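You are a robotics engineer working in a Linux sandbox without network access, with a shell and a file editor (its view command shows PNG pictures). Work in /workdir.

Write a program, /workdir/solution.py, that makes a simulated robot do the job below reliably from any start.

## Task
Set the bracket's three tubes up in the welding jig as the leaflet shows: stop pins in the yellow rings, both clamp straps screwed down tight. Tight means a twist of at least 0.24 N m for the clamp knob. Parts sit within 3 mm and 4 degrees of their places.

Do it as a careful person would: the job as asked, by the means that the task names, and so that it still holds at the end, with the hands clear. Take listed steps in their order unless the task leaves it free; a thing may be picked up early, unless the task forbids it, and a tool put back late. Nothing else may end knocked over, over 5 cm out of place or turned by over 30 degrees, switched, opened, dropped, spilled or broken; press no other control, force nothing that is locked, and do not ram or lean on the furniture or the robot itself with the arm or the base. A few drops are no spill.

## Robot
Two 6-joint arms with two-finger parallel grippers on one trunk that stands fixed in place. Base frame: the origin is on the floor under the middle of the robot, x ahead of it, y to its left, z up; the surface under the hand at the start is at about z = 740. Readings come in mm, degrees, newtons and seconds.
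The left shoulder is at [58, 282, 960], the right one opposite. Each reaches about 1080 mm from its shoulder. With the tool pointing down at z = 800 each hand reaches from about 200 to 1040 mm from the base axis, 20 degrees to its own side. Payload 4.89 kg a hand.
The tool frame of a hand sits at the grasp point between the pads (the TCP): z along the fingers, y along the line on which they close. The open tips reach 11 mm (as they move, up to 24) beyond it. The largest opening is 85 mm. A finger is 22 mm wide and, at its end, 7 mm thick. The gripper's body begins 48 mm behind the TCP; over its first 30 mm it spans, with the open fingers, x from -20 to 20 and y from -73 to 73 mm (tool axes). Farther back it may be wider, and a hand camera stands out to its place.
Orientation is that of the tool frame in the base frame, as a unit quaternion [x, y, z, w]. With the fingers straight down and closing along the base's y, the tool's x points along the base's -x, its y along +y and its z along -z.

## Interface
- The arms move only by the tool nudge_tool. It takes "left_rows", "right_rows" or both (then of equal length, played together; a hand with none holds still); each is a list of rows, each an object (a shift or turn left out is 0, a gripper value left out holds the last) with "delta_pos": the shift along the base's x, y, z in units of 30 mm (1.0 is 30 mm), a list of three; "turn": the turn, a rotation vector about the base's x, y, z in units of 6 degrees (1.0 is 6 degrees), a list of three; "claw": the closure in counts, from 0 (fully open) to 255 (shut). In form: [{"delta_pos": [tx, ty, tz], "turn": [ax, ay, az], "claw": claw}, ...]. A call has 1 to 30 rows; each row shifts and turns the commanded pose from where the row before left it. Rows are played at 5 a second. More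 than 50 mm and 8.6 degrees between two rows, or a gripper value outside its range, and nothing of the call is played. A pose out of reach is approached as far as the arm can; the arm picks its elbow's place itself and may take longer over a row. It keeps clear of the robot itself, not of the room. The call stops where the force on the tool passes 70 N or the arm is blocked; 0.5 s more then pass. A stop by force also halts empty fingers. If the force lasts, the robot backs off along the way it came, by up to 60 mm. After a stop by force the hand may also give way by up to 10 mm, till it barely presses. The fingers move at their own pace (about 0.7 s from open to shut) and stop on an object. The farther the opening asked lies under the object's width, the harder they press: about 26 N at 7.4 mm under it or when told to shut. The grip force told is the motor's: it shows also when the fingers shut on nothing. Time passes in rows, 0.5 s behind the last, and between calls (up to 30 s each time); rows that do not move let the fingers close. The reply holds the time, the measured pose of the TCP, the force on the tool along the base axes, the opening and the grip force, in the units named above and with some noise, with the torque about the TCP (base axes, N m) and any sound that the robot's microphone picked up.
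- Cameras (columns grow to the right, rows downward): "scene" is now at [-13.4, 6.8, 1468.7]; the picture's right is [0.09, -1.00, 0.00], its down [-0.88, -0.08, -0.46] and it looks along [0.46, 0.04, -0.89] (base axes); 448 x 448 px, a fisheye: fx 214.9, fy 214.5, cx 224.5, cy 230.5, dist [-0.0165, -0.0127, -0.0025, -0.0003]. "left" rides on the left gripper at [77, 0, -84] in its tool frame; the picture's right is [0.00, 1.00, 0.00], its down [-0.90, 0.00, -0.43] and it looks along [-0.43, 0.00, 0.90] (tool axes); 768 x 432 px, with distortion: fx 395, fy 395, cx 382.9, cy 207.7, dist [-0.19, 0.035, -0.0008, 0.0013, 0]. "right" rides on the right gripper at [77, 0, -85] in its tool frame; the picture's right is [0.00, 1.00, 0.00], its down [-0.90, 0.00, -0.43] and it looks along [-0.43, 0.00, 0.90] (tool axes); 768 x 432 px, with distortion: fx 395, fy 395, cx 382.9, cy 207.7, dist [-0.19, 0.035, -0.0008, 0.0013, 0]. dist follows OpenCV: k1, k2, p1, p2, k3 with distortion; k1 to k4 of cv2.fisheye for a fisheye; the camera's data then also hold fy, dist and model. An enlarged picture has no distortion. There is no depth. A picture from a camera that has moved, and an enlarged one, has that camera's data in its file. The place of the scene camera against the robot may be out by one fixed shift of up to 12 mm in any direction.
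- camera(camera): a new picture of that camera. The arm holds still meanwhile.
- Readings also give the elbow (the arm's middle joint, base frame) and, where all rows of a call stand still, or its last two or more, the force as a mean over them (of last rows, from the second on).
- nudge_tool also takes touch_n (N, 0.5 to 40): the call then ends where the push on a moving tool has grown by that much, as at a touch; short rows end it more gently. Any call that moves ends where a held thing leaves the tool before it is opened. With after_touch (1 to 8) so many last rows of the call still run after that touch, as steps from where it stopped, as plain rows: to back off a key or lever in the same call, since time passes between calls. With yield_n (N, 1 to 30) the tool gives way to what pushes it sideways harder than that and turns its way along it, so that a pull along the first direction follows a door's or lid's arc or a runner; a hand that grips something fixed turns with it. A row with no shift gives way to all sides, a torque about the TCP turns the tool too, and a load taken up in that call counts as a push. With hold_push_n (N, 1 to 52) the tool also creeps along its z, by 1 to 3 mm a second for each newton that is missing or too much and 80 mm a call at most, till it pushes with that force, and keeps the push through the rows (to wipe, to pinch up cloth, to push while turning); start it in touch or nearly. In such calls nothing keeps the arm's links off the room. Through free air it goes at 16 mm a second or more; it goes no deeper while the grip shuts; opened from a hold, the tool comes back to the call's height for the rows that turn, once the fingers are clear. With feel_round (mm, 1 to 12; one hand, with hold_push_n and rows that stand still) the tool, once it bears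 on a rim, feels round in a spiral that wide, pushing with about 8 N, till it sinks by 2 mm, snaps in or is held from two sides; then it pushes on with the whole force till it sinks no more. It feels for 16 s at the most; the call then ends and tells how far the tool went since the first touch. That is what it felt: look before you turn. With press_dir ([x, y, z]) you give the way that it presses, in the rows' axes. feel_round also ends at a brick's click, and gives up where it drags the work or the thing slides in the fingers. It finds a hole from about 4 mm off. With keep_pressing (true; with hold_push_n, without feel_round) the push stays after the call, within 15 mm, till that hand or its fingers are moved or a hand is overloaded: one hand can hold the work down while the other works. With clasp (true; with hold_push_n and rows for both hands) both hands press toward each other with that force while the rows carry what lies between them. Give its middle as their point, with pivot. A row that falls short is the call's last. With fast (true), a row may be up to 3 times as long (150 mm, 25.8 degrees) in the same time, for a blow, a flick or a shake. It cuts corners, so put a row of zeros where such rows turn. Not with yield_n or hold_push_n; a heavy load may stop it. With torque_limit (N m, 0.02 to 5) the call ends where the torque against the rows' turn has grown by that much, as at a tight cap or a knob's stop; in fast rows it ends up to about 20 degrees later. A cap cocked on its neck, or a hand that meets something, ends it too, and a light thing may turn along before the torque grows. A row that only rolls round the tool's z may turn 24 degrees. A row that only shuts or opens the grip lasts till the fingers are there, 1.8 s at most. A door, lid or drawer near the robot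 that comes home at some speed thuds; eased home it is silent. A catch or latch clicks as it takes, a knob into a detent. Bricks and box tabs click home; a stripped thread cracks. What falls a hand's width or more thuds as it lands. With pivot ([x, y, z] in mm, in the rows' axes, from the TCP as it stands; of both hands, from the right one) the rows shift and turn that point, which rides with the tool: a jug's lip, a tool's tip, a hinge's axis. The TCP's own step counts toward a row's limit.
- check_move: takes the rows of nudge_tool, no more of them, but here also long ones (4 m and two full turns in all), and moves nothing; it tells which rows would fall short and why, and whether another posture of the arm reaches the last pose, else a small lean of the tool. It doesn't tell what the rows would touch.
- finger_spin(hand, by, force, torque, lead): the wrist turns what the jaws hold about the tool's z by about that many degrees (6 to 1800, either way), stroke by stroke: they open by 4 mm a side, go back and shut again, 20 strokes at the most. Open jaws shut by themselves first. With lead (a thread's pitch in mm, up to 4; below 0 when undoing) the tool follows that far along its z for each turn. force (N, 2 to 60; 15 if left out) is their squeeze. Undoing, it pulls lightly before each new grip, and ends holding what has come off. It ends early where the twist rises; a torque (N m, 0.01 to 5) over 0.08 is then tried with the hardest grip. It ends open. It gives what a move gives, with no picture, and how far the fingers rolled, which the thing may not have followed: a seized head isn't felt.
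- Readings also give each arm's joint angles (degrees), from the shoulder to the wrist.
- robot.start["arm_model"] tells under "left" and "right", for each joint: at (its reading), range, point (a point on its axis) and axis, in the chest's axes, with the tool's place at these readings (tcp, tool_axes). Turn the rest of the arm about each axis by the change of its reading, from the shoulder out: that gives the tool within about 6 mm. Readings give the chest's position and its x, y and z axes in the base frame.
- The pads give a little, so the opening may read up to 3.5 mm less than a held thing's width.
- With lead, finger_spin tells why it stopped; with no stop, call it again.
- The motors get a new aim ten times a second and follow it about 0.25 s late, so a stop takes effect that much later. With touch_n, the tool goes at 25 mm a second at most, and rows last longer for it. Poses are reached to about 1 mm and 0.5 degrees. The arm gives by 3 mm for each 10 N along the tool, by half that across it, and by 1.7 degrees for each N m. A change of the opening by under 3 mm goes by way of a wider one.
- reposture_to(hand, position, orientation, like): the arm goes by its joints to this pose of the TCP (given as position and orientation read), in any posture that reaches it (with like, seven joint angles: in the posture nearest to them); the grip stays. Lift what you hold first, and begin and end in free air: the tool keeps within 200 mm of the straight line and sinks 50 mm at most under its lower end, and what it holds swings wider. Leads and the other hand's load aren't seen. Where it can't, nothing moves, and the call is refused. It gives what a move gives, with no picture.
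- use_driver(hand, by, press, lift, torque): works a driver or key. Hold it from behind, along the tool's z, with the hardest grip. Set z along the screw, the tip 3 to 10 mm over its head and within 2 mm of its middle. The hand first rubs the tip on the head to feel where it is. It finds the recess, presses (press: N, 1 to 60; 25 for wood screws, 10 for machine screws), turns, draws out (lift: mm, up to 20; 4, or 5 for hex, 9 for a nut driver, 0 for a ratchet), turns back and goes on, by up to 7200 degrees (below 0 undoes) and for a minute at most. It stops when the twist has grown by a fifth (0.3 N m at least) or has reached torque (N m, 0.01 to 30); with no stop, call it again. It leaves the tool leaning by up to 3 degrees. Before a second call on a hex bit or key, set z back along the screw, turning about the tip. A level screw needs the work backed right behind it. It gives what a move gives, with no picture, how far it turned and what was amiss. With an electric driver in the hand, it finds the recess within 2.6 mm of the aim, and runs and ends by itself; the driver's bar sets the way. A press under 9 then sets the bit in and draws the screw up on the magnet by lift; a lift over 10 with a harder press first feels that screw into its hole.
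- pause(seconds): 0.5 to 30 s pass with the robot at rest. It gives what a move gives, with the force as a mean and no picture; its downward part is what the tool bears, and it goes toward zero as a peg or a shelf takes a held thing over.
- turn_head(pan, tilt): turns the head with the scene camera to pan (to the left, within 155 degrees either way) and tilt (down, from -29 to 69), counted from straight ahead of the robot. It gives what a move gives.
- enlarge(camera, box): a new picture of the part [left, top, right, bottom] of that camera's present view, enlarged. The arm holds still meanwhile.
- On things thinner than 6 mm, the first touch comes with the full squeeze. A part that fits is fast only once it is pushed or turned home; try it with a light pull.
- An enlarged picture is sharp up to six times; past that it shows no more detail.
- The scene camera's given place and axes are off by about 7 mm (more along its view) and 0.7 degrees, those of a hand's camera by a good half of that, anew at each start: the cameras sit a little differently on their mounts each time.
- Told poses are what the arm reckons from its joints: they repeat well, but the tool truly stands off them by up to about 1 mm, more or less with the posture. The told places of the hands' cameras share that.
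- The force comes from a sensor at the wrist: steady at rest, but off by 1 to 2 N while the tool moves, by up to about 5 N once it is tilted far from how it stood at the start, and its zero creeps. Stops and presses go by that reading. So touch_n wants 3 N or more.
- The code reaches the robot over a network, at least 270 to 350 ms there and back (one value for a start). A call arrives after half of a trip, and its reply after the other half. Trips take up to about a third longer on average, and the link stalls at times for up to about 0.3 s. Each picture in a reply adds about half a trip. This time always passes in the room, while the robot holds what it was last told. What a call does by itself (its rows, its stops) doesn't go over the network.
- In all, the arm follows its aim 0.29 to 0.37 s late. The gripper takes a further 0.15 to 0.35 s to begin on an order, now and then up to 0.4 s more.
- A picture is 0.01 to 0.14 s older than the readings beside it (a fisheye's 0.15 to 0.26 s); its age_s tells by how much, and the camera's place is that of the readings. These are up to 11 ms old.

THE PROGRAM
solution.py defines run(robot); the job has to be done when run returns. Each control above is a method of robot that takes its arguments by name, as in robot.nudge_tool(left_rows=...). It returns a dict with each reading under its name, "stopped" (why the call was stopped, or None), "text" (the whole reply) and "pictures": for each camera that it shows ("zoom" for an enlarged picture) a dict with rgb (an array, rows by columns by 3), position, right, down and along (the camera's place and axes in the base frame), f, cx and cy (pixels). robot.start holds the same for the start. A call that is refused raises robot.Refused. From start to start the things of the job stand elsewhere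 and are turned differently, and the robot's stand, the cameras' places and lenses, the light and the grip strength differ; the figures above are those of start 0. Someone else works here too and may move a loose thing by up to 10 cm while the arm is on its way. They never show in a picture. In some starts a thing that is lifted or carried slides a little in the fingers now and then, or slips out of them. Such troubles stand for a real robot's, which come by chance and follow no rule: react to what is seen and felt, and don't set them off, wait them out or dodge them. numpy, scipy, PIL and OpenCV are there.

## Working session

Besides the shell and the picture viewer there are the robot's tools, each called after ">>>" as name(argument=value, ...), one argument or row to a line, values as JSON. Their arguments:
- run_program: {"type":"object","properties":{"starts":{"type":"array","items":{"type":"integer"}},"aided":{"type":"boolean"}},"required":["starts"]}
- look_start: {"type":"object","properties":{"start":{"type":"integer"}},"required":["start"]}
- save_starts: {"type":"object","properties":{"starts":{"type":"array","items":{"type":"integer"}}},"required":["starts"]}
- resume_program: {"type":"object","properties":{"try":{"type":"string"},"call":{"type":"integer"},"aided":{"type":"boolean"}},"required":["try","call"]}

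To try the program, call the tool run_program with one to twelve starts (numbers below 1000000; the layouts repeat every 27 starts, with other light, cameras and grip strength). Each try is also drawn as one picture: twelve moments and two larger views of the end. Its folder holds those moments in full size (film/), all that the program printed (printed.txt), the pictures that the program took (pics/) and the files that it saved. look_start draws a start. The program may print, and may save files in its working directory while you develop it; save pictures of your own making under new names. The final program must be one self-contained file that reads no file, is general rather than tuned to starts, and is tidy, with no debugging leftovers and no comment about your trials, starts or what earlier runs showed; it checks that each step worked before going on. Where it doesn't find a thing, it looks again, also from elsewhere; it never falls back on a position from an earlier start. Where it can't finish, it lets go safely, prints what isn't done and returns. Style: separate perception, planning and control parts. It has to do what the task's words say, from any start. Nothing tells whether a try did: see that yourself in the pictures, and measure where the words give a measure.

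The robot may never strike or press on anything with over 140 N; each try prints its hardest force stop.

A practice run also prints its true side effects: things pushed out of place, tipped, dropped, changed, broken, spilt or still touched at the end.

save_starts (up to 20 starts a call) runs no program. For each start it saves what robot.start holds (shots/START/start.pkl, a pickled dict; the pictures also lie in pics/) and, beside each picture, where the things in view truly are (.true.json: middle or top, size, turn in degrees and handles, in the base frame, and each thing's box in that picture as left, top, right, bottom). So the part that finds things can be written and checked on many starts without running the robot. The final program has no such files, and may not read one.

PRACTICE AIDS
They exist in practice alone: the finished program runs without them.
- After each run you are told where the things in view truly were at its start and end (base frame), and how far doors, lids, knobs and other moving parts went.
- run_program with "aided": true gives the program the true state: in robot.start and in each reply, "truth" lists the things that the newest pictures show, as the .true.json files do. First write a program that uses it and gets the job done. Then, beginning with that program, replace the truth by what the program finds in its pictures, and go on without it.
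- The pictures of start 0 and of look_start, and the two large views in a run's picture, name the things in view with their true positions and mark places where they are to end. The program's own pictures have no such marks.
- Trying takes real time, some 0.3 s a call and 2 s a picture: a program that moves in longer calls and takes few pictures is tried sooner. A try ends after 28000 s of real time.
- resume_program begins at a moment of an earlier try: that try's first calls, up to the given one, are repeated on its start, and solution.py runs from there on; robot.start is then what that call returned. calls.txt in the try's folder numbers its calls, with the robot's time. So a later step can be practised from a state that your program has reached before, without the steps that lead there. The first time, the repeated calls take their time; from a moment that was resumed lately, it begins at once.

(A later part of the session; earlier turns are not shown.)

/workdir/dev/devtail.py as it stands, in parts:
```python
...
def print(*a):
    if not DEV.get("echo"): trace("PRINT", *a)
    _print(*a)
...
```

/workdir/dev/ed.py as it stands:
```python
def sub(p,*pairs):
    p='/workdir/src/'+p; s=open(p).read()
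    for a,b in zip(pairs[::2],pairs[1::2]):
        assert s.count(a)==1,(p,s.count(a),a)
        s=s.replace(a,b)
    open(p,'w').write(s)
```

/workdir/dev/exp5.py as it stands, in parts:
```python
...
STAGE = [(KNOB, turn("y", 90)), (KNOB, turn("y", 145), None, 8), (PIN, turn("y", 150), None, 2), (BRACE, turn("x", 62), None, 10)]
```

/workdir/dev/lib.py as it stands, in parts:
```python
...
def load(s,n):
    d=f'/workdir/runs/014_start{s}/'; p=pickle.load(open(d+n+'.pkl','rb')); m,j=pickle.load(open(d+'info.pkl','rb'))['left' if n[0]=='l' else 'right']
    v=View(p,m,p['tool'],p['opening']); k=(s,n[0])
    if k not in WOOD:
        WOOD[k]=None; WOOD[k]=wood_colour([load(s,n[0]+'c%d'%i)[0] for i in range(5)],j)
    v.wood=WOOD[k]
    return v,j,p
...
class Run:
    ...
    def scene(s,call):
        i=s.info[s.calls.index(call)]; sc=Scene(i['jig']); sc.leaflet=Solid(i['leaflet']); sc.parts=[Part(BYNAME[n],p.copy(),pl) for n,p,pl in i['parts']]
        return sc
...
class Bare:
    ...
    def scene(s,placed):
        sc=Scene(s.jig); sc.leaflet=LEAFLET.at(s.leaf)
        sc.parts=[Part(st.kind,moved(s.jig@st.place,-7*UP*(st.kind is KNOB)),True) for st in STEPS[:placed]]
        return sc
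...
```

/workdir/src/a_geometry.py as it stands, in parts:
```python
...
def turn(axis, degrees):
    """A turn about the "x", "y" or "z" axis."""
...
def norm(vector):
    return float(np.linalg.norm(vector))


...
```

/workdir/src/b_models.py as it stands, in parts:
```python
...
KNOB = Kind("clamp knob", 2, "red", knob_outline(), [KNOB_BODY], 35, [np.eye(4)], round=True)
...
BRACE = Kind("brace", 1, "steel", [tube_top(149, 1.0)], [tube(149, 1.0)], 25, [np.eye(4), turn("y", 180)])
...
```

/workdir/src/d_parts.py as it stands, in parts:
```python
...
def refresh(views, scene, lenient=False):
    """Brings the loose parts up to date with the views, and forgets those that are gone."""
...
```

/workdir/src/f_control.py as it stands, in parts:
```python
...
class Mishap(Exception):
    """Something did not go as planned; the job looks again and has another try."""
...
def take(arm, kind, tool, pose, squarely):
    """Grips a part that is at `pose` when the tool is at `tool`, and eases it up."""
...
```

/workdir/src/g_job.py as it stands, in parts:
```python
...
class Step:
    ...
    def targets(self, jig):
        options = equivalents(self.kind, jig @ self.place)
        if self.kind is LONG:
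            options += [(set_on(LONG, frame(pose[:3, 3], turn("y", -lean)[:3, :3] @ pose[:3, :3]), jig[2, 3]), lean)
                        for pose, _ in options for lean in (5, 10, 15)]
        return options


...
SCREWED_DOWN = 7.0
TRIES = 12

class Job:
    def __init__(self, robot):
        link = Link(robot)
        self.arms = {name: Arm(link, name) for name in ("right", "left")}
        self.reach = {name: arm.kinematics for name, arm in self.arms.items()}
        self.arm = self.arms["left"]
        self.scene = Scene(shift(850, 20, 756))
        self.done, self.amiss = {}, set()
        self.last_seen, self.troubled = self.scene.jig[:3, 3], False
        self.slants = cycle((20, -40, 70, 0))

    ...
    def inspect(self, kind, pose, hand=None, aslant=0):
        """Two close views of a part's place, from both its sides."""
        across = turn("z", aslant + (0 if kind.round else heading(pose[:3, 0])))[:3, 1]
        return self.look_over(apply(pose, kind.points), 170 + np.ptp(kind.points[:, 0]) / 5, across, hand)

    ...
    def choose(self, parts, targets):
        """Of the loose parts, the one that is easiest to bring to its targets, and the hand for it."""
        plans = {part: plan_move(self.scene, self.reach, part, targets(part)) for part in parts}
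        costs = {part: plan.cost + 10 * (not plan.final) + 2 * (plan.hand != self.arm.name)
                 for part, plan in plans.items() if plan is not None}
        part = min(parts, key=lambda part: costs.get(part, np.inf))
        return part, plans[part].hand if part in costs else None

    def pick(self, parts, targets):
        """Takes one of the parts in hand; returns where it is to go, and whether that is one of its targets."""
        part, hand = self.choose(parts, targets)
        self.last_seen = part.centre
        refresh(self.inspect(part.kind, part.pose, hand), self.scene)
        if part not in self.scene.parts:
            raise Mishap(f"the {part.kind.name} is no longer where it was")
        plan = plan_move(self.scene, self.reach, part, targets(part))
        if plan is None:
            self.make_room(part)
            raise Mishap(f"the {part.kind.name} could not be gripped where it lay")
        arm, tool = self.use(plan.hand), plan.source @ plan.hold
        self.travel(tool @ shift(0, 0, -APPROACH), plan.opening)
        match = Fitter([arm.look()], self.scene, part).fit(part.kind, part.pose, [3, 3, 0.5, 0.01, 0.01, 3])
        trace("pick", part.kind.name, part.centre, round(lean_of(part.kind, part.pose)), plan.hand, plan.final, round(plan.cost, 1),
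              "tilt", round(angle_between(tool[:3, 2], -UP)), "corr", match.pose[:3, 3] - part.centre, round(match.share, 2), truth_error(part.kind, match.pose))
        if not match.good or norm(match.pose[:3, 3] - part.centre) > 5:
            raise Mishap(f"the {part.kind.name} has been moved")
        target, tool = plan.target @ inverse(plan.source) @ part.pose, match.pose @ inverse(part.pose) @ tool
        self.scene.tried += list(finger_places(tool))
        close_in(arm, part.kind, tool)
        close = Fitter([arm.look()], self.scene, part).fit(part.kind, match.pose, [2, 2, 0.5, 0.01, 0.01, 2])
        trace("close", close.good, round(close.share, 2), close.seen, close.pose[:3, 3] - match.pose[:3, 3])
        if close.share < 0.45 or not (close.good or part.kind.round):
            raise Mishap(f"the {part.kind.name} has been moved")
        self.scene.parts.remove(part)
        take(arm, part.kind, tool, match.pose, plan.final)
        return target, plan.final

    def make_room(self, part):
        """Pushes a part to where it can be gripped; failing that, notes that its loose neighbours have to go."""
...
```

```bash
cd /workdir && cat dev/ed.py && python - <<'EOF'
exec(open('dev/ed.py').read())
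sub('g_job.py', '''        part, hand = self.choose(parts, targets)
        self.last_seen = part.centre
        refresh(self.inspect(part.kind, part.pose, hand), self.scene)
        if part not in self.scene.parts:
''', '''        part, hand = self.choose(parts, targets)
        failures = sum(norm(place - part.centre) < 15 for place in self.vain_picks)
        self.vain_picks.append(part.centre)
        self.last_seen = part.centre
        if failures % 4 == 3:
            self.make_room(part)
            raise Mishap(f"the {part.kind.name} could not be taken up from where it lay")
        refresh(self.inspect(part.kind, part.pose, hand, aslant=50 * failures), self.scene)
        if part not in self.scene.parts:
''')
sub('g_job.py', '''        take(arm, part.kind, tool, match.pose, plan.final)
        return target, plan.final
''', '''        take(arm, part.kind, tool, match.pose, plan.final)
        self.vain_picks.pop()
        return target, plan.final
''')
sub('g_job.py', '''        self.done, self.amiss = {}, set()
''', '''        self.done, self.amiss, self.vain_picks = {}, set(), []
''')
sub('g_job.py', '''        """Takes one of the parts in hand; returns where it is to go, and whether that is one of its targets."""
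''', '''        """Takes one of the parts in hand; returns where it is to go, and whether that is one of its targets.

        Where that has failed before, the part is looked at from other sides, and in the end pushed elsewhere.
        """
''')
sub('g_job.py', 'TRIES = 12', 'TRIES = 16')
EOF
cat dev/exp5.py; cat dev/pl.py; cat dev/replay.py; cat dev/sits2.py; cat dev/build.py; ls runs | tail -50; nproc
```

```text
def sub(p,*pairs):
    p='/workdir/src/'+p; s=open(p).read()
    for a,b in zip(pairs[::2],pairs[1::2]):
        assert s.count(a)==1,(p,s.count(a),a)
        s=s.replace(a,b)
    open(p,'w').write(s)


# ---- experiment: parts are upset on purpose first, then the job is done
def upset(job, kind, attitude, hold_tilt=None, drop=0.0):
    scene = job.scene
    part = min((p for p in scene.parts if p.kind is kind and p not in DEV.setdefault("upset", [])), key=lambda p: p.centre[0])
    rest = set_on(kind, attitude, scene.jig[2, 3] + BENCH_LEVEL + drop)
    def targets(p):
        out = []
        for spot in islice(free_spots(scene, p), 0, 60, 6):
            for pose in spot:
                for yaw in ((0,) if len(spot) > 1 else range(0, 360, 30)):
                    P = moved(turn("z", yaw + heading(pose[:3, 0])) @ rest, pose[:3, 3] * [1, 1, 0])
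                    out += [(P @ turn("z", s), 0.0) for s in (range(0, 360, 30) if kind.round else (0,))]
        return out
    refresh(job.inspect(kind, part.pose), scene)
    plan = plan_transfer(scene, job.reach, part, equivalents(kind, part.pose), targets(part), 90)
    if plan is None: print("cannot upset", kind.name); return
    arm, tool = job.use(plan.hand), plan.source @ plan.hold
    job.travel(tool @ shift(0, 0, -APPROACH), plan.opening); close_in(arm, kind, tool); scene.parts.remove(part)
    take(arm, kind, tool, plan.source, True)
    job.travel(arm.load.tool_for(lifted(scene, kind, plan.target)))
    arm.load.feel(plan.target); arm.load = None; arm.set_opening(55); arm.play([{}] * 5); let_go(arm)
    part = Part(kind, set_on(kind, levelled(kind, plan.target), scene.jig[2, 3] + BENCH_LEVEL))
    V = job.inspect(kind, part.pose); refresh(V, scene)
    near = [p for p in scene.parts if p.kind is kind and norm(p.centre - part.centre) < 80]; DEV["upset"] += near
    print("upset", kind.name, plan.target[:3, 3], plan.target[:3, 2].round(2), "seen", [(p.centre, p.pose[:3, 2].round(2), truth_error(kind, p.pose)) for p in near])
_bearings = Job.get_bearings
def get_bearings(job):
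    if DEV.get("staged"): return True
    _bearings(job); DEV["staged"] = True
    for args in STAGE if job.scene.jig[1, 3] < 25 else ():
        try: upset(job, *args)
        except Mishap as m: print("staging:", m); job.recover()
    return True
Job.get_bearings = get_bearings
STAGE = [(KNOB, turn("y", 90)), (KNOB, turn("y", 145), None, 8), (PIN, turn("y", 150), None, 2), (BRACE, turn("x", 62), None, 10)]
exec(open('/workdir/dev/lib.py').read())
d=pickle.load(open('shots/0/start.pkl','rb')); arms={h:Kinematics(d['arm_model'][h],np.array(d['chest position'])) for h in ('left','right')}
JI=pickle.load(open('dev/jigs.pkl','rb'))
def truth_scene(s):
    th={}
    for c in ['scene','right','left']:
        for t in json.load(open(f'shots/{s}/pics/000_{c}.true.json'))['things']: th[(t['name'],tuple(t['centre']))]=t
    J=JI[s]; J=J[:3,3] if np.ndim(J)==2 else J
    jig=shift(813+50*round((J[0]-813)/50),50*round(J[1]/50),756); sc=Scene(jig)
    sc.leaflet=LEAFLET.at(jig@shift(230,0,-16))
    for t in th.values():
        k,P=true_pose(t)
        if not t['tilt']: P=set_on(k,P,754 if t['centre'][2]==758 else 740)
        elif k is PIN: P=set_on(k,frame(t['centre'])@turn('z',t['yaw'])@turn('y',90)@shift(0,0,7),740)
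        else:
            opts=[P@turn(ax,sg*t['tilt']) for sg in(1,-1) for ax in ('x' if t['tilt']>20 else 'y')]
            P=max(opts,key=lambda Q:min(f.distance(apply(Q,k.skin)).min() for f in sc.fixtures[1:])); P=set_on(k,P,740)
        sc.parts.append(Part(k,P))
    return sc
def desc(p):
    a=arms[p.hand]; T,U=p.source@p.hold,p.target@p.hold
    return f"{p.hand[0]}{'' if p.final else '*'} c{p.cost:.0f} t{angle_between(T[:3,2],-UP):.0f}/{angle_between(U[:3,2],-UP):.0f}"
if __name__=='__main__':
  for s in [int(a) for a in sys.argv[1:]] or range(27):
    sc=truth_scene(s); out=[]; t0=time.time()
    for st in STEPS:
        for it in range(3):
            c=[(plan_move(sc,arms,q,st.targets(sc.jig)),q) for q in sc.parts if q.kind is st.kind and not q.placed]
            c=[x for x in c if x[0]]
            if not c: out.append(st.name+' FAIL'); break
            p,q=min(c,key=lambda x:x[0].cost); q.pose=p.target; out.append(st.kind.name.split()[0 if st.kind.colour=='steel' else 1]+':'+desc(p))
            if p.final: q.placed=True; break
        if st.kind is KNOB and c:
            k=plan_stroke(sc,arms,q); out.append('STROKE FAIL' if k is None else f'[{k.hand[0]} {angle_between(k.hold[:3,2],-UP):.0f} {k.first-k.last}]')
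    print(s,sc.jig[:2,3].astype(int),f'{time.time()-t0:.0f}s',' '.join(out),flush=True)
"""replays the first search of runs: how many look pairs until all parts are known, and their errors"""
exec(open('/workdir/dev/lib.py').read())
for d in sorted(glob.glob('/workdir/runs/'+sys.argv[1])):
    R=Run(d); L=open(d+'/trace.txt').read().splitlines(); ends=[]
    for l in L:
        if ' == ' in l or 'PRINT' in l: break
        if ' search ' in l: ends.append(int(l[1:l.index(']')]))
    sc=R.scene(R.before(ends[0])[0]); sc.parts=[]; out=[]; t0=time.time()
    for e in ends:
        V=[R.view(c) for c in R.before(e)]; refresh(V,sc); out.append(len(sc.parts))
        if not sc.missing(): break
    TR={}
    for i in R.info[:R.calls.index(R.before(ends[-1])[-1])+1]:
        for t in i['truth'] or []: TR[(t['name'],tuple(np.round(np.array(t['centre'])/20)))]=t
    bad=[]
    for p in sc.parts:
        c=[t for t in TR.values() if NAMES.get(t['name']) is p.kind]
        e=min([norm(np.array(t['centre'])[:2]-p.centre[:2]) for t in c],default=-1)
        if e>8: bad.append((p.kind.name,p.centre,round(e)))
    print(d.split('/')[-1],len(ends),'->',out,[k.name for k in sc.missing()],bad,f'{time.time()-t0:.0f}s',flush=True)
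"""re-judges every seat check of the runs with the present code"""
exec(open('/workdir/dev/lib.py').read())
import collections,re
last=[]
def trace(*a): last[:]=a
n=collections.Counter()
for d in sorted(glob.glob('/workdir/runs/'+sys.argv[1])):
    R=Run(d); seen=set()
    for l in open(d+'/trace.txt').read().splitlines():
        m=re.match(r'\[(\d+)\] sits (long tube|short tube|brace|clamp strap) True',l)
        if not m or (m[1],m[2]) in seen: continue
        seen.add((m[1],m[2])); c=int(m[1]); k=BYNAME[m[2]]; V=[R.view(x) for x in R.before(c)]; sc=R.scene(c)
        far=V[0].eye[2]-756>235
        mid=np.mean([v.on_level(v.centre,780)[0] for v in V],0)
        ps=[p for p in sc.parts if p.kind is k and p.placed]
        for part in ps if far else [min([p for p in sc.parts if p.kind is k],key=lambda p:norm((p.centre-mid)[:2]))]:
            ok=is_in_place(V,sc,part); n[k.name,bool(far),bool(ok)]+=1
            if not ok and not far: print(d[-11:],c,*last)
            if not far: n['min share '+k.name]=min(n.get('min share '+k.name,1),last[3])
for k in sorted(n,key=str): print(k,n[k])
import sys,glob,re
src=''.join(open(f).read() for f in sorted(glob.glob('/workdir/src/*.py')))
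if 'final' in sys.argv:
    import ast
    drop=set()
    for n in ast.walk(ast.parse(src)):
        if isinstance(n,ast.Expr) and isinstance(n.value,ast.Call) and getattr(n.value.func,'id','')=='trace': drop|=set(range(n.lineno,n.end_lineno+1))
    src=''.join(l for i,l in enumerate(src.splitlines(True),1) if i not in drop)
else:
    src+=open('/workdir/dev/devtail.py').read()
    for a in sys.argv[1:]: src+=open(a).read()
open('/workdir/solution.py','w').write(src); print(len(src.splitlines()),'lines')
028_start77
028_start80
028_start97
029_start1001
029_start1002
029_start1003
029_start1004
029_start1005
029_start1006
030_start1007
030_start1008
030_start1009
030_start1010
030_start1011
030_start1012
030_start1013
031_start1010
032_start1010
033_start1007
034_start1003
035_start1014
035_start1015
035_start1016
035_start1017
035_start1018
035_start1019
035_start1020
036_start1021
036_start1022
036_start1023
036_start1024
036_start1025
036_start1026
036_start1027
037_start1024
038_start1019
039_start54002
039_start54003
039_start54004
039_start54005
039_start54006
039_start54007
039_start54008
040_start54009
040_start54010
040_start54011
040_start54012
040_start54013
040_start54014
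cut
2
```

```bash
cd /workdir && cat dev/lib.py
```

```text
import sys,pickle,json,glob,time,os
for f in sorted(glob.glob('/workdir/src/*.py')): exec(compile(open(f).read(),f,'exec'))
np.set_printoptions(suppress=True,linewidth=200,precision=1)
WOOD={}
def load(s,n):
    d=f'/workdir/runs/014_start{s}/'; p=pickle.load(open(d+n+'.pkl','rb')); m,j=pickle.load(open(d+'info.pkl','rb'))['left' if n[0]=='l' else 'right']
    v=View(p,m,p['tool'],p['opening']); k=(s,n[0])
    if k not in WOOD:
        WOOD[k]=None; WOOD[k]=wood_colour([load(s,n[0]+'c%d'%i)[0] for i in range(5)],j)
    v.wood=WOOD[k]
    return v,j,p
def wire(im,v,solid,col=(0,255,255),sc=1,off=(0,0)):
    P=solid.points; D=np.abs(P@solid.planes[:,:3].T+solid.planes[:,3])<0.02
    for i in range(len(P)):
        for k in range(i):
            if (D[i]&D[k]).sum()>=2:
                X=P[i]+np.linspace(0,1,12)[:,None]*(P[k]-P[i])
                if (((X-v.eye)@v.pose[:3,2])<10).any(): continue
                q=(v.project(X)+0.5-off)*sc-0.5
                cv2.polylines(im,[np.round(q*16).astype(np.int32)],False,col,1,cv2.LINE_AA,4)
def big(v,sc=2): return cv2.resize(v.rgb[:,:,::-1],None,fx=sc,fy=sc,interpolation=cv2.INTER_CUBIC)
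def tile(ims,nc,out='/workdir/dev/t1.png'):
    H=max(i.shape[0] for i in ims); W=max(i.shape[1] for i in ims); nr=-(-len(ims)//nc); T=np.zeros((H*nr,W*nc,3),np.uint8)
    for k,i in enumerate(ims): T[k//nc*H:k//nc*H+i.shape[0],k%nc*W:k%nc*W+i.shape[1]]=i if i.ndim==3 else i[...,None]
    cv2.imwrite(out,T)
NAMES={'stop pin':PIN,'clamp knob':KNOB,'clamp strap':STRAP,'long leg tube':LONG,'short leg tube':SHORT,'mitred brace':BRACE}
def true_pose(t):
    k=NAMES[t['name']]; c=np.array(t['centre'],float)
    if 'foot_top_z' in t and not t['tilt']: c[2]=np.mean(t['foot_top_z'])
    P=frame(c)@turn('z',t['yaw'])
    if k is PIN: P=P@shift(0,0,7)
    return k,P
def sil(v,solids,pose=np.eye(4)):
    m=np.zeros(v.rgb.shape[:2],np.uint8)
    for s in solids:
        X=apply(pose,s.skin(30) if norm(s.high-s.low)>60 else s.points)
        if (((X-v.eye)@v.pose[:3,2])<10).any(): continue
        cv2.fillConvexPoly(m,cv2.convexHull(np.round(v.project(X)).astype(np.int32)),1)
    return m
def draw(im,v,kind,pose,sc=1,col=(255,0,255)):
    P,N,_=silhouette(kind,pose,v); q=(v.project(P)+0.5)*sc-0.5
    for x in q[v.inside(v.project(P))]: cv2.circle(im,tuple(np.round(x*16).astype(int).tolist()),10,col,-1,cv2.LINE_AA,4)
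def err(part,truth):
    c=[(t,*true_pose(t)) for t in truth if NAMES.get(t['name']) is part.kind]
    X=apply(part.pose,(0,0,-7)) if part.kind is PIN else part.centre
    t,k,P=min(c,key=lambda e:norm(np.array(e[0]['centre'])-X)); ctr=np.array(t['centre'],float); ctr[2]=np.mean(t['foot_top_z'])
    lean=angle_between(part.pose[:3,2],UP); dy=wrapped(heading(part.pose[:3,0])-t['yaw']+18*(k is KNOB),{PIN:1e-9,KNOB:72,BRACE:360}.get(k,180))
    return f"{k.name[-5:]} {X-ctr} dyaw {dy:.1f} lean {lean:.0f}/{t['tilt']}"
def trace(*a): print(*a)
def truth_error(*a): return ''
BYNAME={k.name:k for k in KINDS}
class Run:
    def __init__(s,d):
        s.d=d if d[0]=='/' else '/workdir/runs/'+d; s.info=pickle.load(open(s.d+'/views.pkl','rb'))
        s.pics=[f for f in sorted(glob.glob(s.d+'/pics/*.png')) if '/000_' not in f]
        s.calls=[i['call'] for i in s.info]
    def view(s,call):
        n=s.calls.index(call); i=s.info[n]; v=View.__new__(View)
        v.rgb=cv2.imread(s.pics[n])[:,:,::-1].copy()
        for k in ("told","pose","focal","centre","distortion","size","tool","opening","wood"): setattr(v,k,i[k])
        v.info=i
        return v
    def scene(s,call):
        i=s.info[s.calls.index(call)]; sc=Scene(i['jig']); sc.leaflet=Solid(i['leaflet']); sc.parts=[Part(BYNAME[n],p.copy(),pl) for n,p,pl in i['parts']]
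        return sc
    def before(s,call,n=2): return [c for c in s.calls if c<=call][-n:]
class Bare:
    """a run of the final build: views rebuilt from the saved pictures alone"""
    def __init__(s,d):
        s.d='/workdir/runs/'+d; s.files={int(f.split('/')[-1].split('_')[0]):f for f in sorted(glob.glob(s.d+'/pics/*.png')) if '/000_' not in f}
        cache=s.d+'/bare.pkl'
        if not os.path.exists(cache):
            out={}; jig=None
            for hand in ('right','left'):
                ns=[n for n,f in s.files.items() if hand in f][:6 if hand=='right' else 5]
                V=[s.raw(n,np.eye(4),None) for n in ns]
                if jig is None: jig=match_holes(V.pop(0),shift(850,20,756),(180,220),range(-20,21,2))
                S=[x for x in (Sighting.of(v,jig) for v in V) if len(x.places)>=6]
                mount,jig=calibrate(S,jig)
                for v in V: v.pose=v.told@mount
                wood=wood_colour(V,jig)
                for v in V: v.wood=wood
                out[hand]=(mount,wood,jig); out.setdefault('V',[]).extend(V)
            jig=between(out['right'][2],jig,0.5); leaf=find_leaflet(out.pop('V'),jig)
            pickle.dump((out,jig,leaf),open(cache,'wb'))
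        s.cal,s.jig,s.leaf=pickle.load(open(cache,'rb'))
    def raw(s,n,mount,wood,opening=85):
        f=s.files[n]; p=json.load(open(f[:-3]+'json')); p['rgb']=cv2.imread(f)[:,:,::-1].copy()
        v=View(p,mount,None,opening,wood); v.tool=v.told@inverse(CAMERA); return v
    def view(s,n,opening=85,local=True):
        mount,wood,_=s.cal['left' if 'left' in s.files[n] else 'right']; v=s.raw(n,mount,wood,opening)
        if local: v.pose=s.jig@inverse(jig_from_here(v,s.jig))@v.pose
        return v
    def scene(s,placed):
        sc=Scene(s.jig); sc.leaflet=LEAFLET.at(s.leaf)
        sc.parts=[Part(st.kind,moved(s.jig@st.place,-7*UP*(st.kind is KNOB)),True) for st in STEPS[:placed]]
        return sc
def say(m): return f"{m.kind.name} {m.pose[:3,3]} z-axis {m.pose[:3,2].round(2)} y {m.pose[:3,1].round(2)} yaw {heading(m.pose[:3,0]):.0f} seen {m.seen} found {m.found} share {m.share:.2f} good {m.good} whole {m.whole}"
```

```bash
cd /workdir && sed -i 's/plan_stroke(sc,arms,q)/plan_stroke(sc,arms,q,7.0)/' dev/pl.py && (OMP_NUM_THREADS=1 timeout 560 python dev/pl.py > dev/pl.out 2>&1 &) ; OMP_NUM_THREADS=1 timeout 560 python dev/replay.py '028_*'; sleep 5; cat dev/pl.out
```

```text
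028_start119 3 -> [5, 6, 10] [] [] 6s
028_start75 2 -> [9, 10] [] [('clamp strap', array([ 690.1, -320.2,  743.6]), 13)] 7s
028_start76 3 -> [9, 9, 10] [] [] 8s
028_start77 3 -> [4, 7, 10] [] [] 8s
028_start80 3 -> [4, 6, 10] [] [] 6s
028_start97 2 -> [9, 10] [] [] 6s
0 [863 -50] 45s pin:r c1 t10/10 pin:r c2 t20/20 long:r c7 t30/30 short:l c6 t20/20 brace:l c3 t10/10 pin:r* c17 t0/0 pin:r c12 t50/40 strap:r c1 t0/0 strap:r c8 t10/10 knob:r c0 t0/0 [r 0 330] knob:r c0 t0/0 [r 0 330]
```

```bash
cd /workdir && python - <<'EOF'
s=open('dev/exp5.py').read()
s=s.replace('for args in STAGE if job.scene.jig[1, 3] < 25 else ():','for args in STAGE:')
s=s[:s.index('STAGE = [(KNOB')]+'STAGE = [(KNOB, turn("y", 57), None, 1), (KNOB, turn("y", 57), None, 1), (BRACE, turn("x", -62), None, 10)]\n'
open('dev/exp7.py','w').write(s)
EOF
python dev/build.py dev/exp7.py; python -c "
import pickle,numpy as np
JI=pickle.load(open('dev/jigs.pkl','rb'))
for s in range(27):
    J=JI[s]; J=J[:3,3] if np.ndim(J)==2 else J
    print(s,np.round(J[:2]),end='; ')
"; cat dev/sum.py
```

```text
2212 lines
0 [865 -47]; 1 [809 -43]; 2 [806  -7]; 3 [810  -6]; 4 [809 -49]; 5 [811  54]; 6 [809  48]; 7 [813 -52]; 8 [863 107]; 9 [814  48]; 10 [820 -42]; 11 [905  93]; 12 [814  96]; 13 [855  49]; 14 [862  46]; 15 [856  46]; 16 [804  97]; 17 [815  -2]; 18 [804 -46]; 19 [800  -5]; 20 [811   2]; 21 [810  -4]; 22 [814  51]; 23 [858 -47]; 24 [861 -46]; 25 [863   1]; 26 [858  55]; """short digest of runs: anomalies only"""
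import sys,glob,re,pickle,numpy as np
for d in sorted(glob.glob('/workdir/runs/'+sys.argv[1]+'_start*')):
    print('=====',d.split('/')[-1]); L=open(d+'/trace.txt').read().splitlines(); tq=[]; Fm=0
    def vec(s): return [np.array([float(x) for x in m.split()]) for m in re.findall(r'\[([-\d. e+]+)\]',s)[1:]]
    for l in L:
        w=l.split(); show=False
        if len(w)<2: continue
        if w[1] in('PRINT','STOP') : show=True
        elif w[1]=='pick': v=vec(l); show=' False ' in l or not re.search(r'\] 0 (left|right)',l) or np.linalg.norm(v[1])>2 or (len(v)>2 and np.linalg.norm(v[2])>2.5) or float(re.search(r'corr \[.*?\] ([\d.]+)',l)[1])<0.8
        elif w[1]=='close': show=float(w[3])<0.8
        elif w[1]=='in': v=vec(l); show=w[3]!='True' or float(w[4])<0.75 or np.linalg.norm(v[0])>2 or np.linalg.norm(v[1])>2 or np.linalg.norm(v[2])>1.5 or (len(v)>3 and np.linalg.norm(v[3][:2])>1.6)
        elif w[1]=='placed': v=vec(l); show=np.linalg.norm(v[0])>2
        elif w[1]=='sits': v=vec(l); show=' False ' in l or float(re.search(r'(True|False) ([\d.]+)',l)[2])<0.8 or np.linalg.norm(v[0][:2])>1.8 or abs(v[0][2])>2.4
        elif w[1]=='turned':
            Fm=max(Fm,np.linalg.norm(vec(l)[0]))
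            if w[5]=='5' or w[6]=='True': tq.append(f"{w[2]}:{w[4]}" if w[6]=='True' else w[4])
        elif w[1] not in('==','jig','search','sits'): show=True
        if w[1]=='sits' and tq: print('   screw',' '.join(tq),'Fmax',round(Fm)); tq=[]; Fm=0
        if show: print(l[:210].replace('; the commanded pose is now the measured one',''))
```

>>> run_program(
  starts=[29,32,36,40],
  aided=true,
)

```text
start 29: the program ran to its end; ended at 1353 s after 493 calls; force stops 0; side effects: none; picture: runs/041_start29/film.png
truly, at the start (base frame, mm): long leg tube middle [745.0, 228.0, 752.0], turned 171.0 degrees; short leg tube middle [836.0, 324.0, 752.0], turned 24.0 degrees; mitred brace middle [743.0, 468.0, 752.0], turned 30.0 degrees; stop pin middle [1004.0, -224.0, 764.0], turned 132.0 degrees; stop pin middle [637.0, -282.0, 764.0], turned 36.0 degrees; stop pin middle [810.0, -375.0, 764.0], turned 40.0 degrees; clamp strap middle [758.0, -235.0, 758.0], turned 0.0 degrees; clamp strap middle [760.0, -294.0, 758.0], turned -10.0 degrees; clamp knob middle [654.0, -362.0, 752.0], turned 3.0 degrees; clamp knob middle [638.0, -88.0, 752.0], turned 100.0 degrees
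truly, at the end (base frame, mm): long leg tube middle [888.0, -13.0, 768.0], turned 90.0 degrees; short leg tube middle [787.0, 100.0, 768.0], turned 0.0 degrees; mitred brace middle [831.0, 43.0, 768.0], turned -45.0 degrees; stop pin middle [813.0, 25.0, 766.0], turned 175.0 degrees; stop pin middle [763.0, 125.0, 766.0], turned 64.0 degrees; stop pin middle [913.0, -76.0, 766.0], turned 68.0 degrees; clamp strap middle [851.0, -107.0, 785.0], turned 0.0 degrees; clamp strap middle [728.0, 62.0, 785.0], turned 90.0 degrees; clamp knob middle [850.0, -107.0, 801.0], turned -71.0 degrees; clamp knob middle [728.0, 62.0, 801.0], turned 0.0 degrees
upset clamp knob [792.5 389.3 756.5] [0.8 0.1 0.5] seen [(array([790.8, 394.2, 755.4]), array([0.8, 0.3, 0.5]), 'TRUE-this [ 0.2 -0.2 -0.4] yaw 0 tilt 53')]
upset clamp knob [ 643.2 -360.9  756.5] [-0.8  0.   0.5] seen [(array([ 643.6, -357.2,  755.5]), array([-0.8,  0.1,  0.5]), 'TRUE-this [ 0.4  0.2 -0.5] yaw 0 tilt 57')]
cannot upset brace
The knob on the long tube's strap is tight at 0.48 N m.
The knob on the short tube's strap is tight at 0.45 N m.
The bracket is set up and both knobs are tight.

start 32: the program ran to its end; ended at 1428 s after 515 calls; force stops 0; side effects: none; picture: runs/041_start32/film.png
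truly, at the start (base frame, mm): long leg tube middle [789.0, 269.0, 752.0], turned 9.0 degrees; short leg tube middle [878.0, 454.0, 752.0], turned -172.0 degrees; mitred brace middle [829.0, 349.0, 752.0], turned -2.0 degrees; stop pin middle [1093.0, -279.0, 764.0], turned 89.0 degrees; stop pin middle [1004.0, -180.0, 764.0], turned 101.0 degrees; stop pin middle [816.0, -338.0, 764.0], turned 151.0 degrees; clamp strap middle [723.0, -140.0, 744.0], turned 9.0 degrees; clamp strap middle [763.0, -289.0, 744.0], turned 3.0 degrees; clamp knob middle [672.0, -197.0, 752.0], turned 169.0 degrees; clamp knob middle [658.0, -276.0, 752.0], turned 39.0 degrees
truly, at the end (base frame, mm): long leg tube middle [888.0, 37.0, 768.0], turned -90.0 degrees; short leg tube middle [788.0, 150.0, 768.0], turned 180.0 degrees; mitred brace middle [831.0, 93.0, 768.0], turned -44.0 degrees; stop pin middle [813.0, 75.0, 766.0], turned 133.0 degrees; stop pin middle [763.0, 175.0, 766.0], turned 131.0 degrees; stop pin middle [913.0, -25.0, 766.0], turned 175.0 degrees; clamp strap middle [728.0, 113.0, 785.0], turned -90.0 degrees; clamp strap middle [850.0, -57.0, 785.0], turned 0.0 degrees; clamp knob middle [850.0, -57.0, 801.0], turned 148.0 degrees; clamp knob middle [728.0, 112.0, 801.0], turned -65.0 degrees
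upset clamp knob [ 883.2 -399.9  756.4] [-0.8  0.1  0.5] seen [(array([ 882.7, -403.3,  755.4]), array([-0.8, -0. ,  0.5]), 'TRUE-this [ 1.3 -0.7 -0.4] yaw 0 tilt 57')]
upset clamp knob [ 673.  -220.1  756.4] [0.8 0.1 0.5] seen [(array([ 673. , -220.3,  755.4]), array([0.8, 0.1, 0.5]), 'TRUE-this [-0.  -0.7 -0.4] yaw 0 tilt 57')]
upset brace [642.2 469.8 765.7] [-0.9  0.   0.5] seen [(array([651.7, 470.9, 752.2]), array([0., 0., 1.]), 'TRUE-this [1.3 0.1 0.3] yaw 0 tilt 0')]
The knob on the long tube's strap is tight at 0.47 N m.
The knob on the short tube's strap is tight at 0.46 N m.
The bracket is set up and both knobs are tight.

start 36: the program ran to its end; ended at 1470 s after 521 calls; force stops 0; side effects: none; picture: runs/041_start36/film.png
truly, at the start (base frame, mm): long leg tube middle [833.0, 258.0, 752.0], turned -10.0 degrees; short leg tube middle [907.0, 486.0, 752.0], turned -125.0 degrees; mitred brace middle [795.0, 349.0, 752.0], turned 178.0 degrees; stop pin middle [659.0, -274.0, 764.0], turned 106.0 degrees; stop pin middle [951.0, -406.0, 764.0], turned -54.0 degrees; stop pin middle [777.0, -386.0, 764.0], turned -173.0 degrees; clamp strap middle [765.0, -139.0, 744.0], turned -8.0 degrees; clamp strap middle [812.0, -287.0, 744.0], turned -2.0 degrees; clamp knob middle [918.0, -144.0, 752.0], turned -56.0 degrees; clamp knob middle [702.0, -352.0, 752.0], turned -34.0 degrees
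truly, at the end (base frame, mm): long leg tube middle [888.0, 37.0, 768.0], turned -90.0 degrees; short leg tube middle [788.0, 150.0, 768.0], turned 180.0 degrees; mitred brace middle [831.0, 93.0, 768.0], turned -45.0 degrees; stop pin middle [763.0, 175.0, 766.0], turned 134.0 degrees; stop pin middle [913.0, -25.0, 766.0], turned -25.0 degrees; stop pin middle [813.0, 74.0, 766.0], turned -114.0 degrees; clamp strap middle [728.0, 112.0, 785.0], turned 90.0 degrees; clamp strap middle [851.0, -57.0, 785.0], turned 0.0 degrees; clamp knob middle [850.0, -57.0, 801.0], turned -143.0 degrees; clamp knob middle [728.0, 112.0, 801.0], turned -98.0 degrees
upset clamp knob [ 852.7 -430.2  756.4] [-0.8  0.1  0.5] seen [(array([ 852.3, -428.7,  755.4]), array([-0.8,  0.2,  0.5]), 'TRUE-this [ 0.7 -0.3 -0.4] yaw 0 tilt 57')]
upset clamp knob [ 672.7 -370.1  756.4] [ 0.8 -0.   0.5] seen [(array([ 674.8, -369.9,  755.4]), array([ 0.8, -0. ,  0.5]), 'TRUE-this [ 0.2 -0.1 -0.4] yaw 0 tilt 58')]
upset brace [643.1 199.9 765.7] [-0.9  0.   0.5] seen [(array([651.8, 198.4, 752.1]), array([-0., -0.,  1.]), 'TRUE-this [0.2 0.6 0.4] yaw 0 tilt 0')]
The knob on the long tube's strap is tight at 0.52 N m.
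The knob on the short tube's strap is tight at 0.43 N m.
The bracket is set up and both knobs are tight.

start 40: the program ran to its end; ended at 1470 s after 540 calls; force stops 0; side effects: none; picture: runs/041_start40/film.png
truly, at the start (base frame, mm): long leg tube middle [822.0, 262.0, 752.0], turned 173.0 degrees; short leg tube middle [896.0, 486.0, 752.0], turned 152.0 degrees; mitred brace middle [819.0, 388.0, 752.0], turned -5.0 degrees; stop pin middle [859.0, -335.0, 764.0], turned 45.0 degrees; stop pin middle [888.0, -263.0, 764.0], turned -83.0 degrees; stop pin middle [1094.0, -167.0, 764.0], turned -17.0 degrees; clamp strap middle [809.0, -170.0, 758.0], turned -4.0 degrees; clamp strap middle [808.0, -262.0, 758.0], turned 1.0 degrees; clamp knob middle [768.0, -408.0, 752.0], turned -100.0 degrees
truly, at the end (base frame, mm): long leg tube middle [938.0, 37.0, 768.0], turned 90.0 degrees; short leg tube middle [838.0, 150.0, 768.0], turned 180.0 degrees; mitred brace middle [881.0, 93.0, 768.0], turned -44.0 degrees; stop pin middle [813.0, 175.0, 766.0], turned 76.0 degrees; stop pin middle [963.0, -26.0, 766.0], turned -58.0 degrees; stop pin middle [863.0, 75.0, 766.0], turned 18.0 degrees; clamp strap middle [778.0, 112.0, 785.0], turned 90.0 degrees; clamp strap middle [899.0, -58.0, 785.0], turned 0.0 degrees; clamp knob middle [900.0, -57.0, 801.0], turned -95.0 degrees; clamp knob middle [778.0, 112.0, 801.0], turned 12.0 degrees
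staging: the fingers shut to 0 mm, which is not the clamp knob
upset clamp knob [ 784.1 -370.6  756.8] [ 0.8 -0.   0.5] seen [(array([ 784.5, -367.4,  755.8]), array([0.8, 0.1, 0.5]), 'TRUE-this [ 0.5  0.4 -0.8] yaw 0 tilt 57')]
upset brace [691.2 529.1 766.1] [-0.9  0.1  0.5] seen [(array([707.6, 527.9, 752.6]), array([0., 0., 1.]), 'TRUE-this [ 1.4  0.1 -0.1] yaw -0 tilt 0')]
The knob on the long tube's strap is tight at 0.46 N m.
The knob on the short tube's strap is tight at 0.44 N m.
The bracket is set up and both knobs are tight.
```

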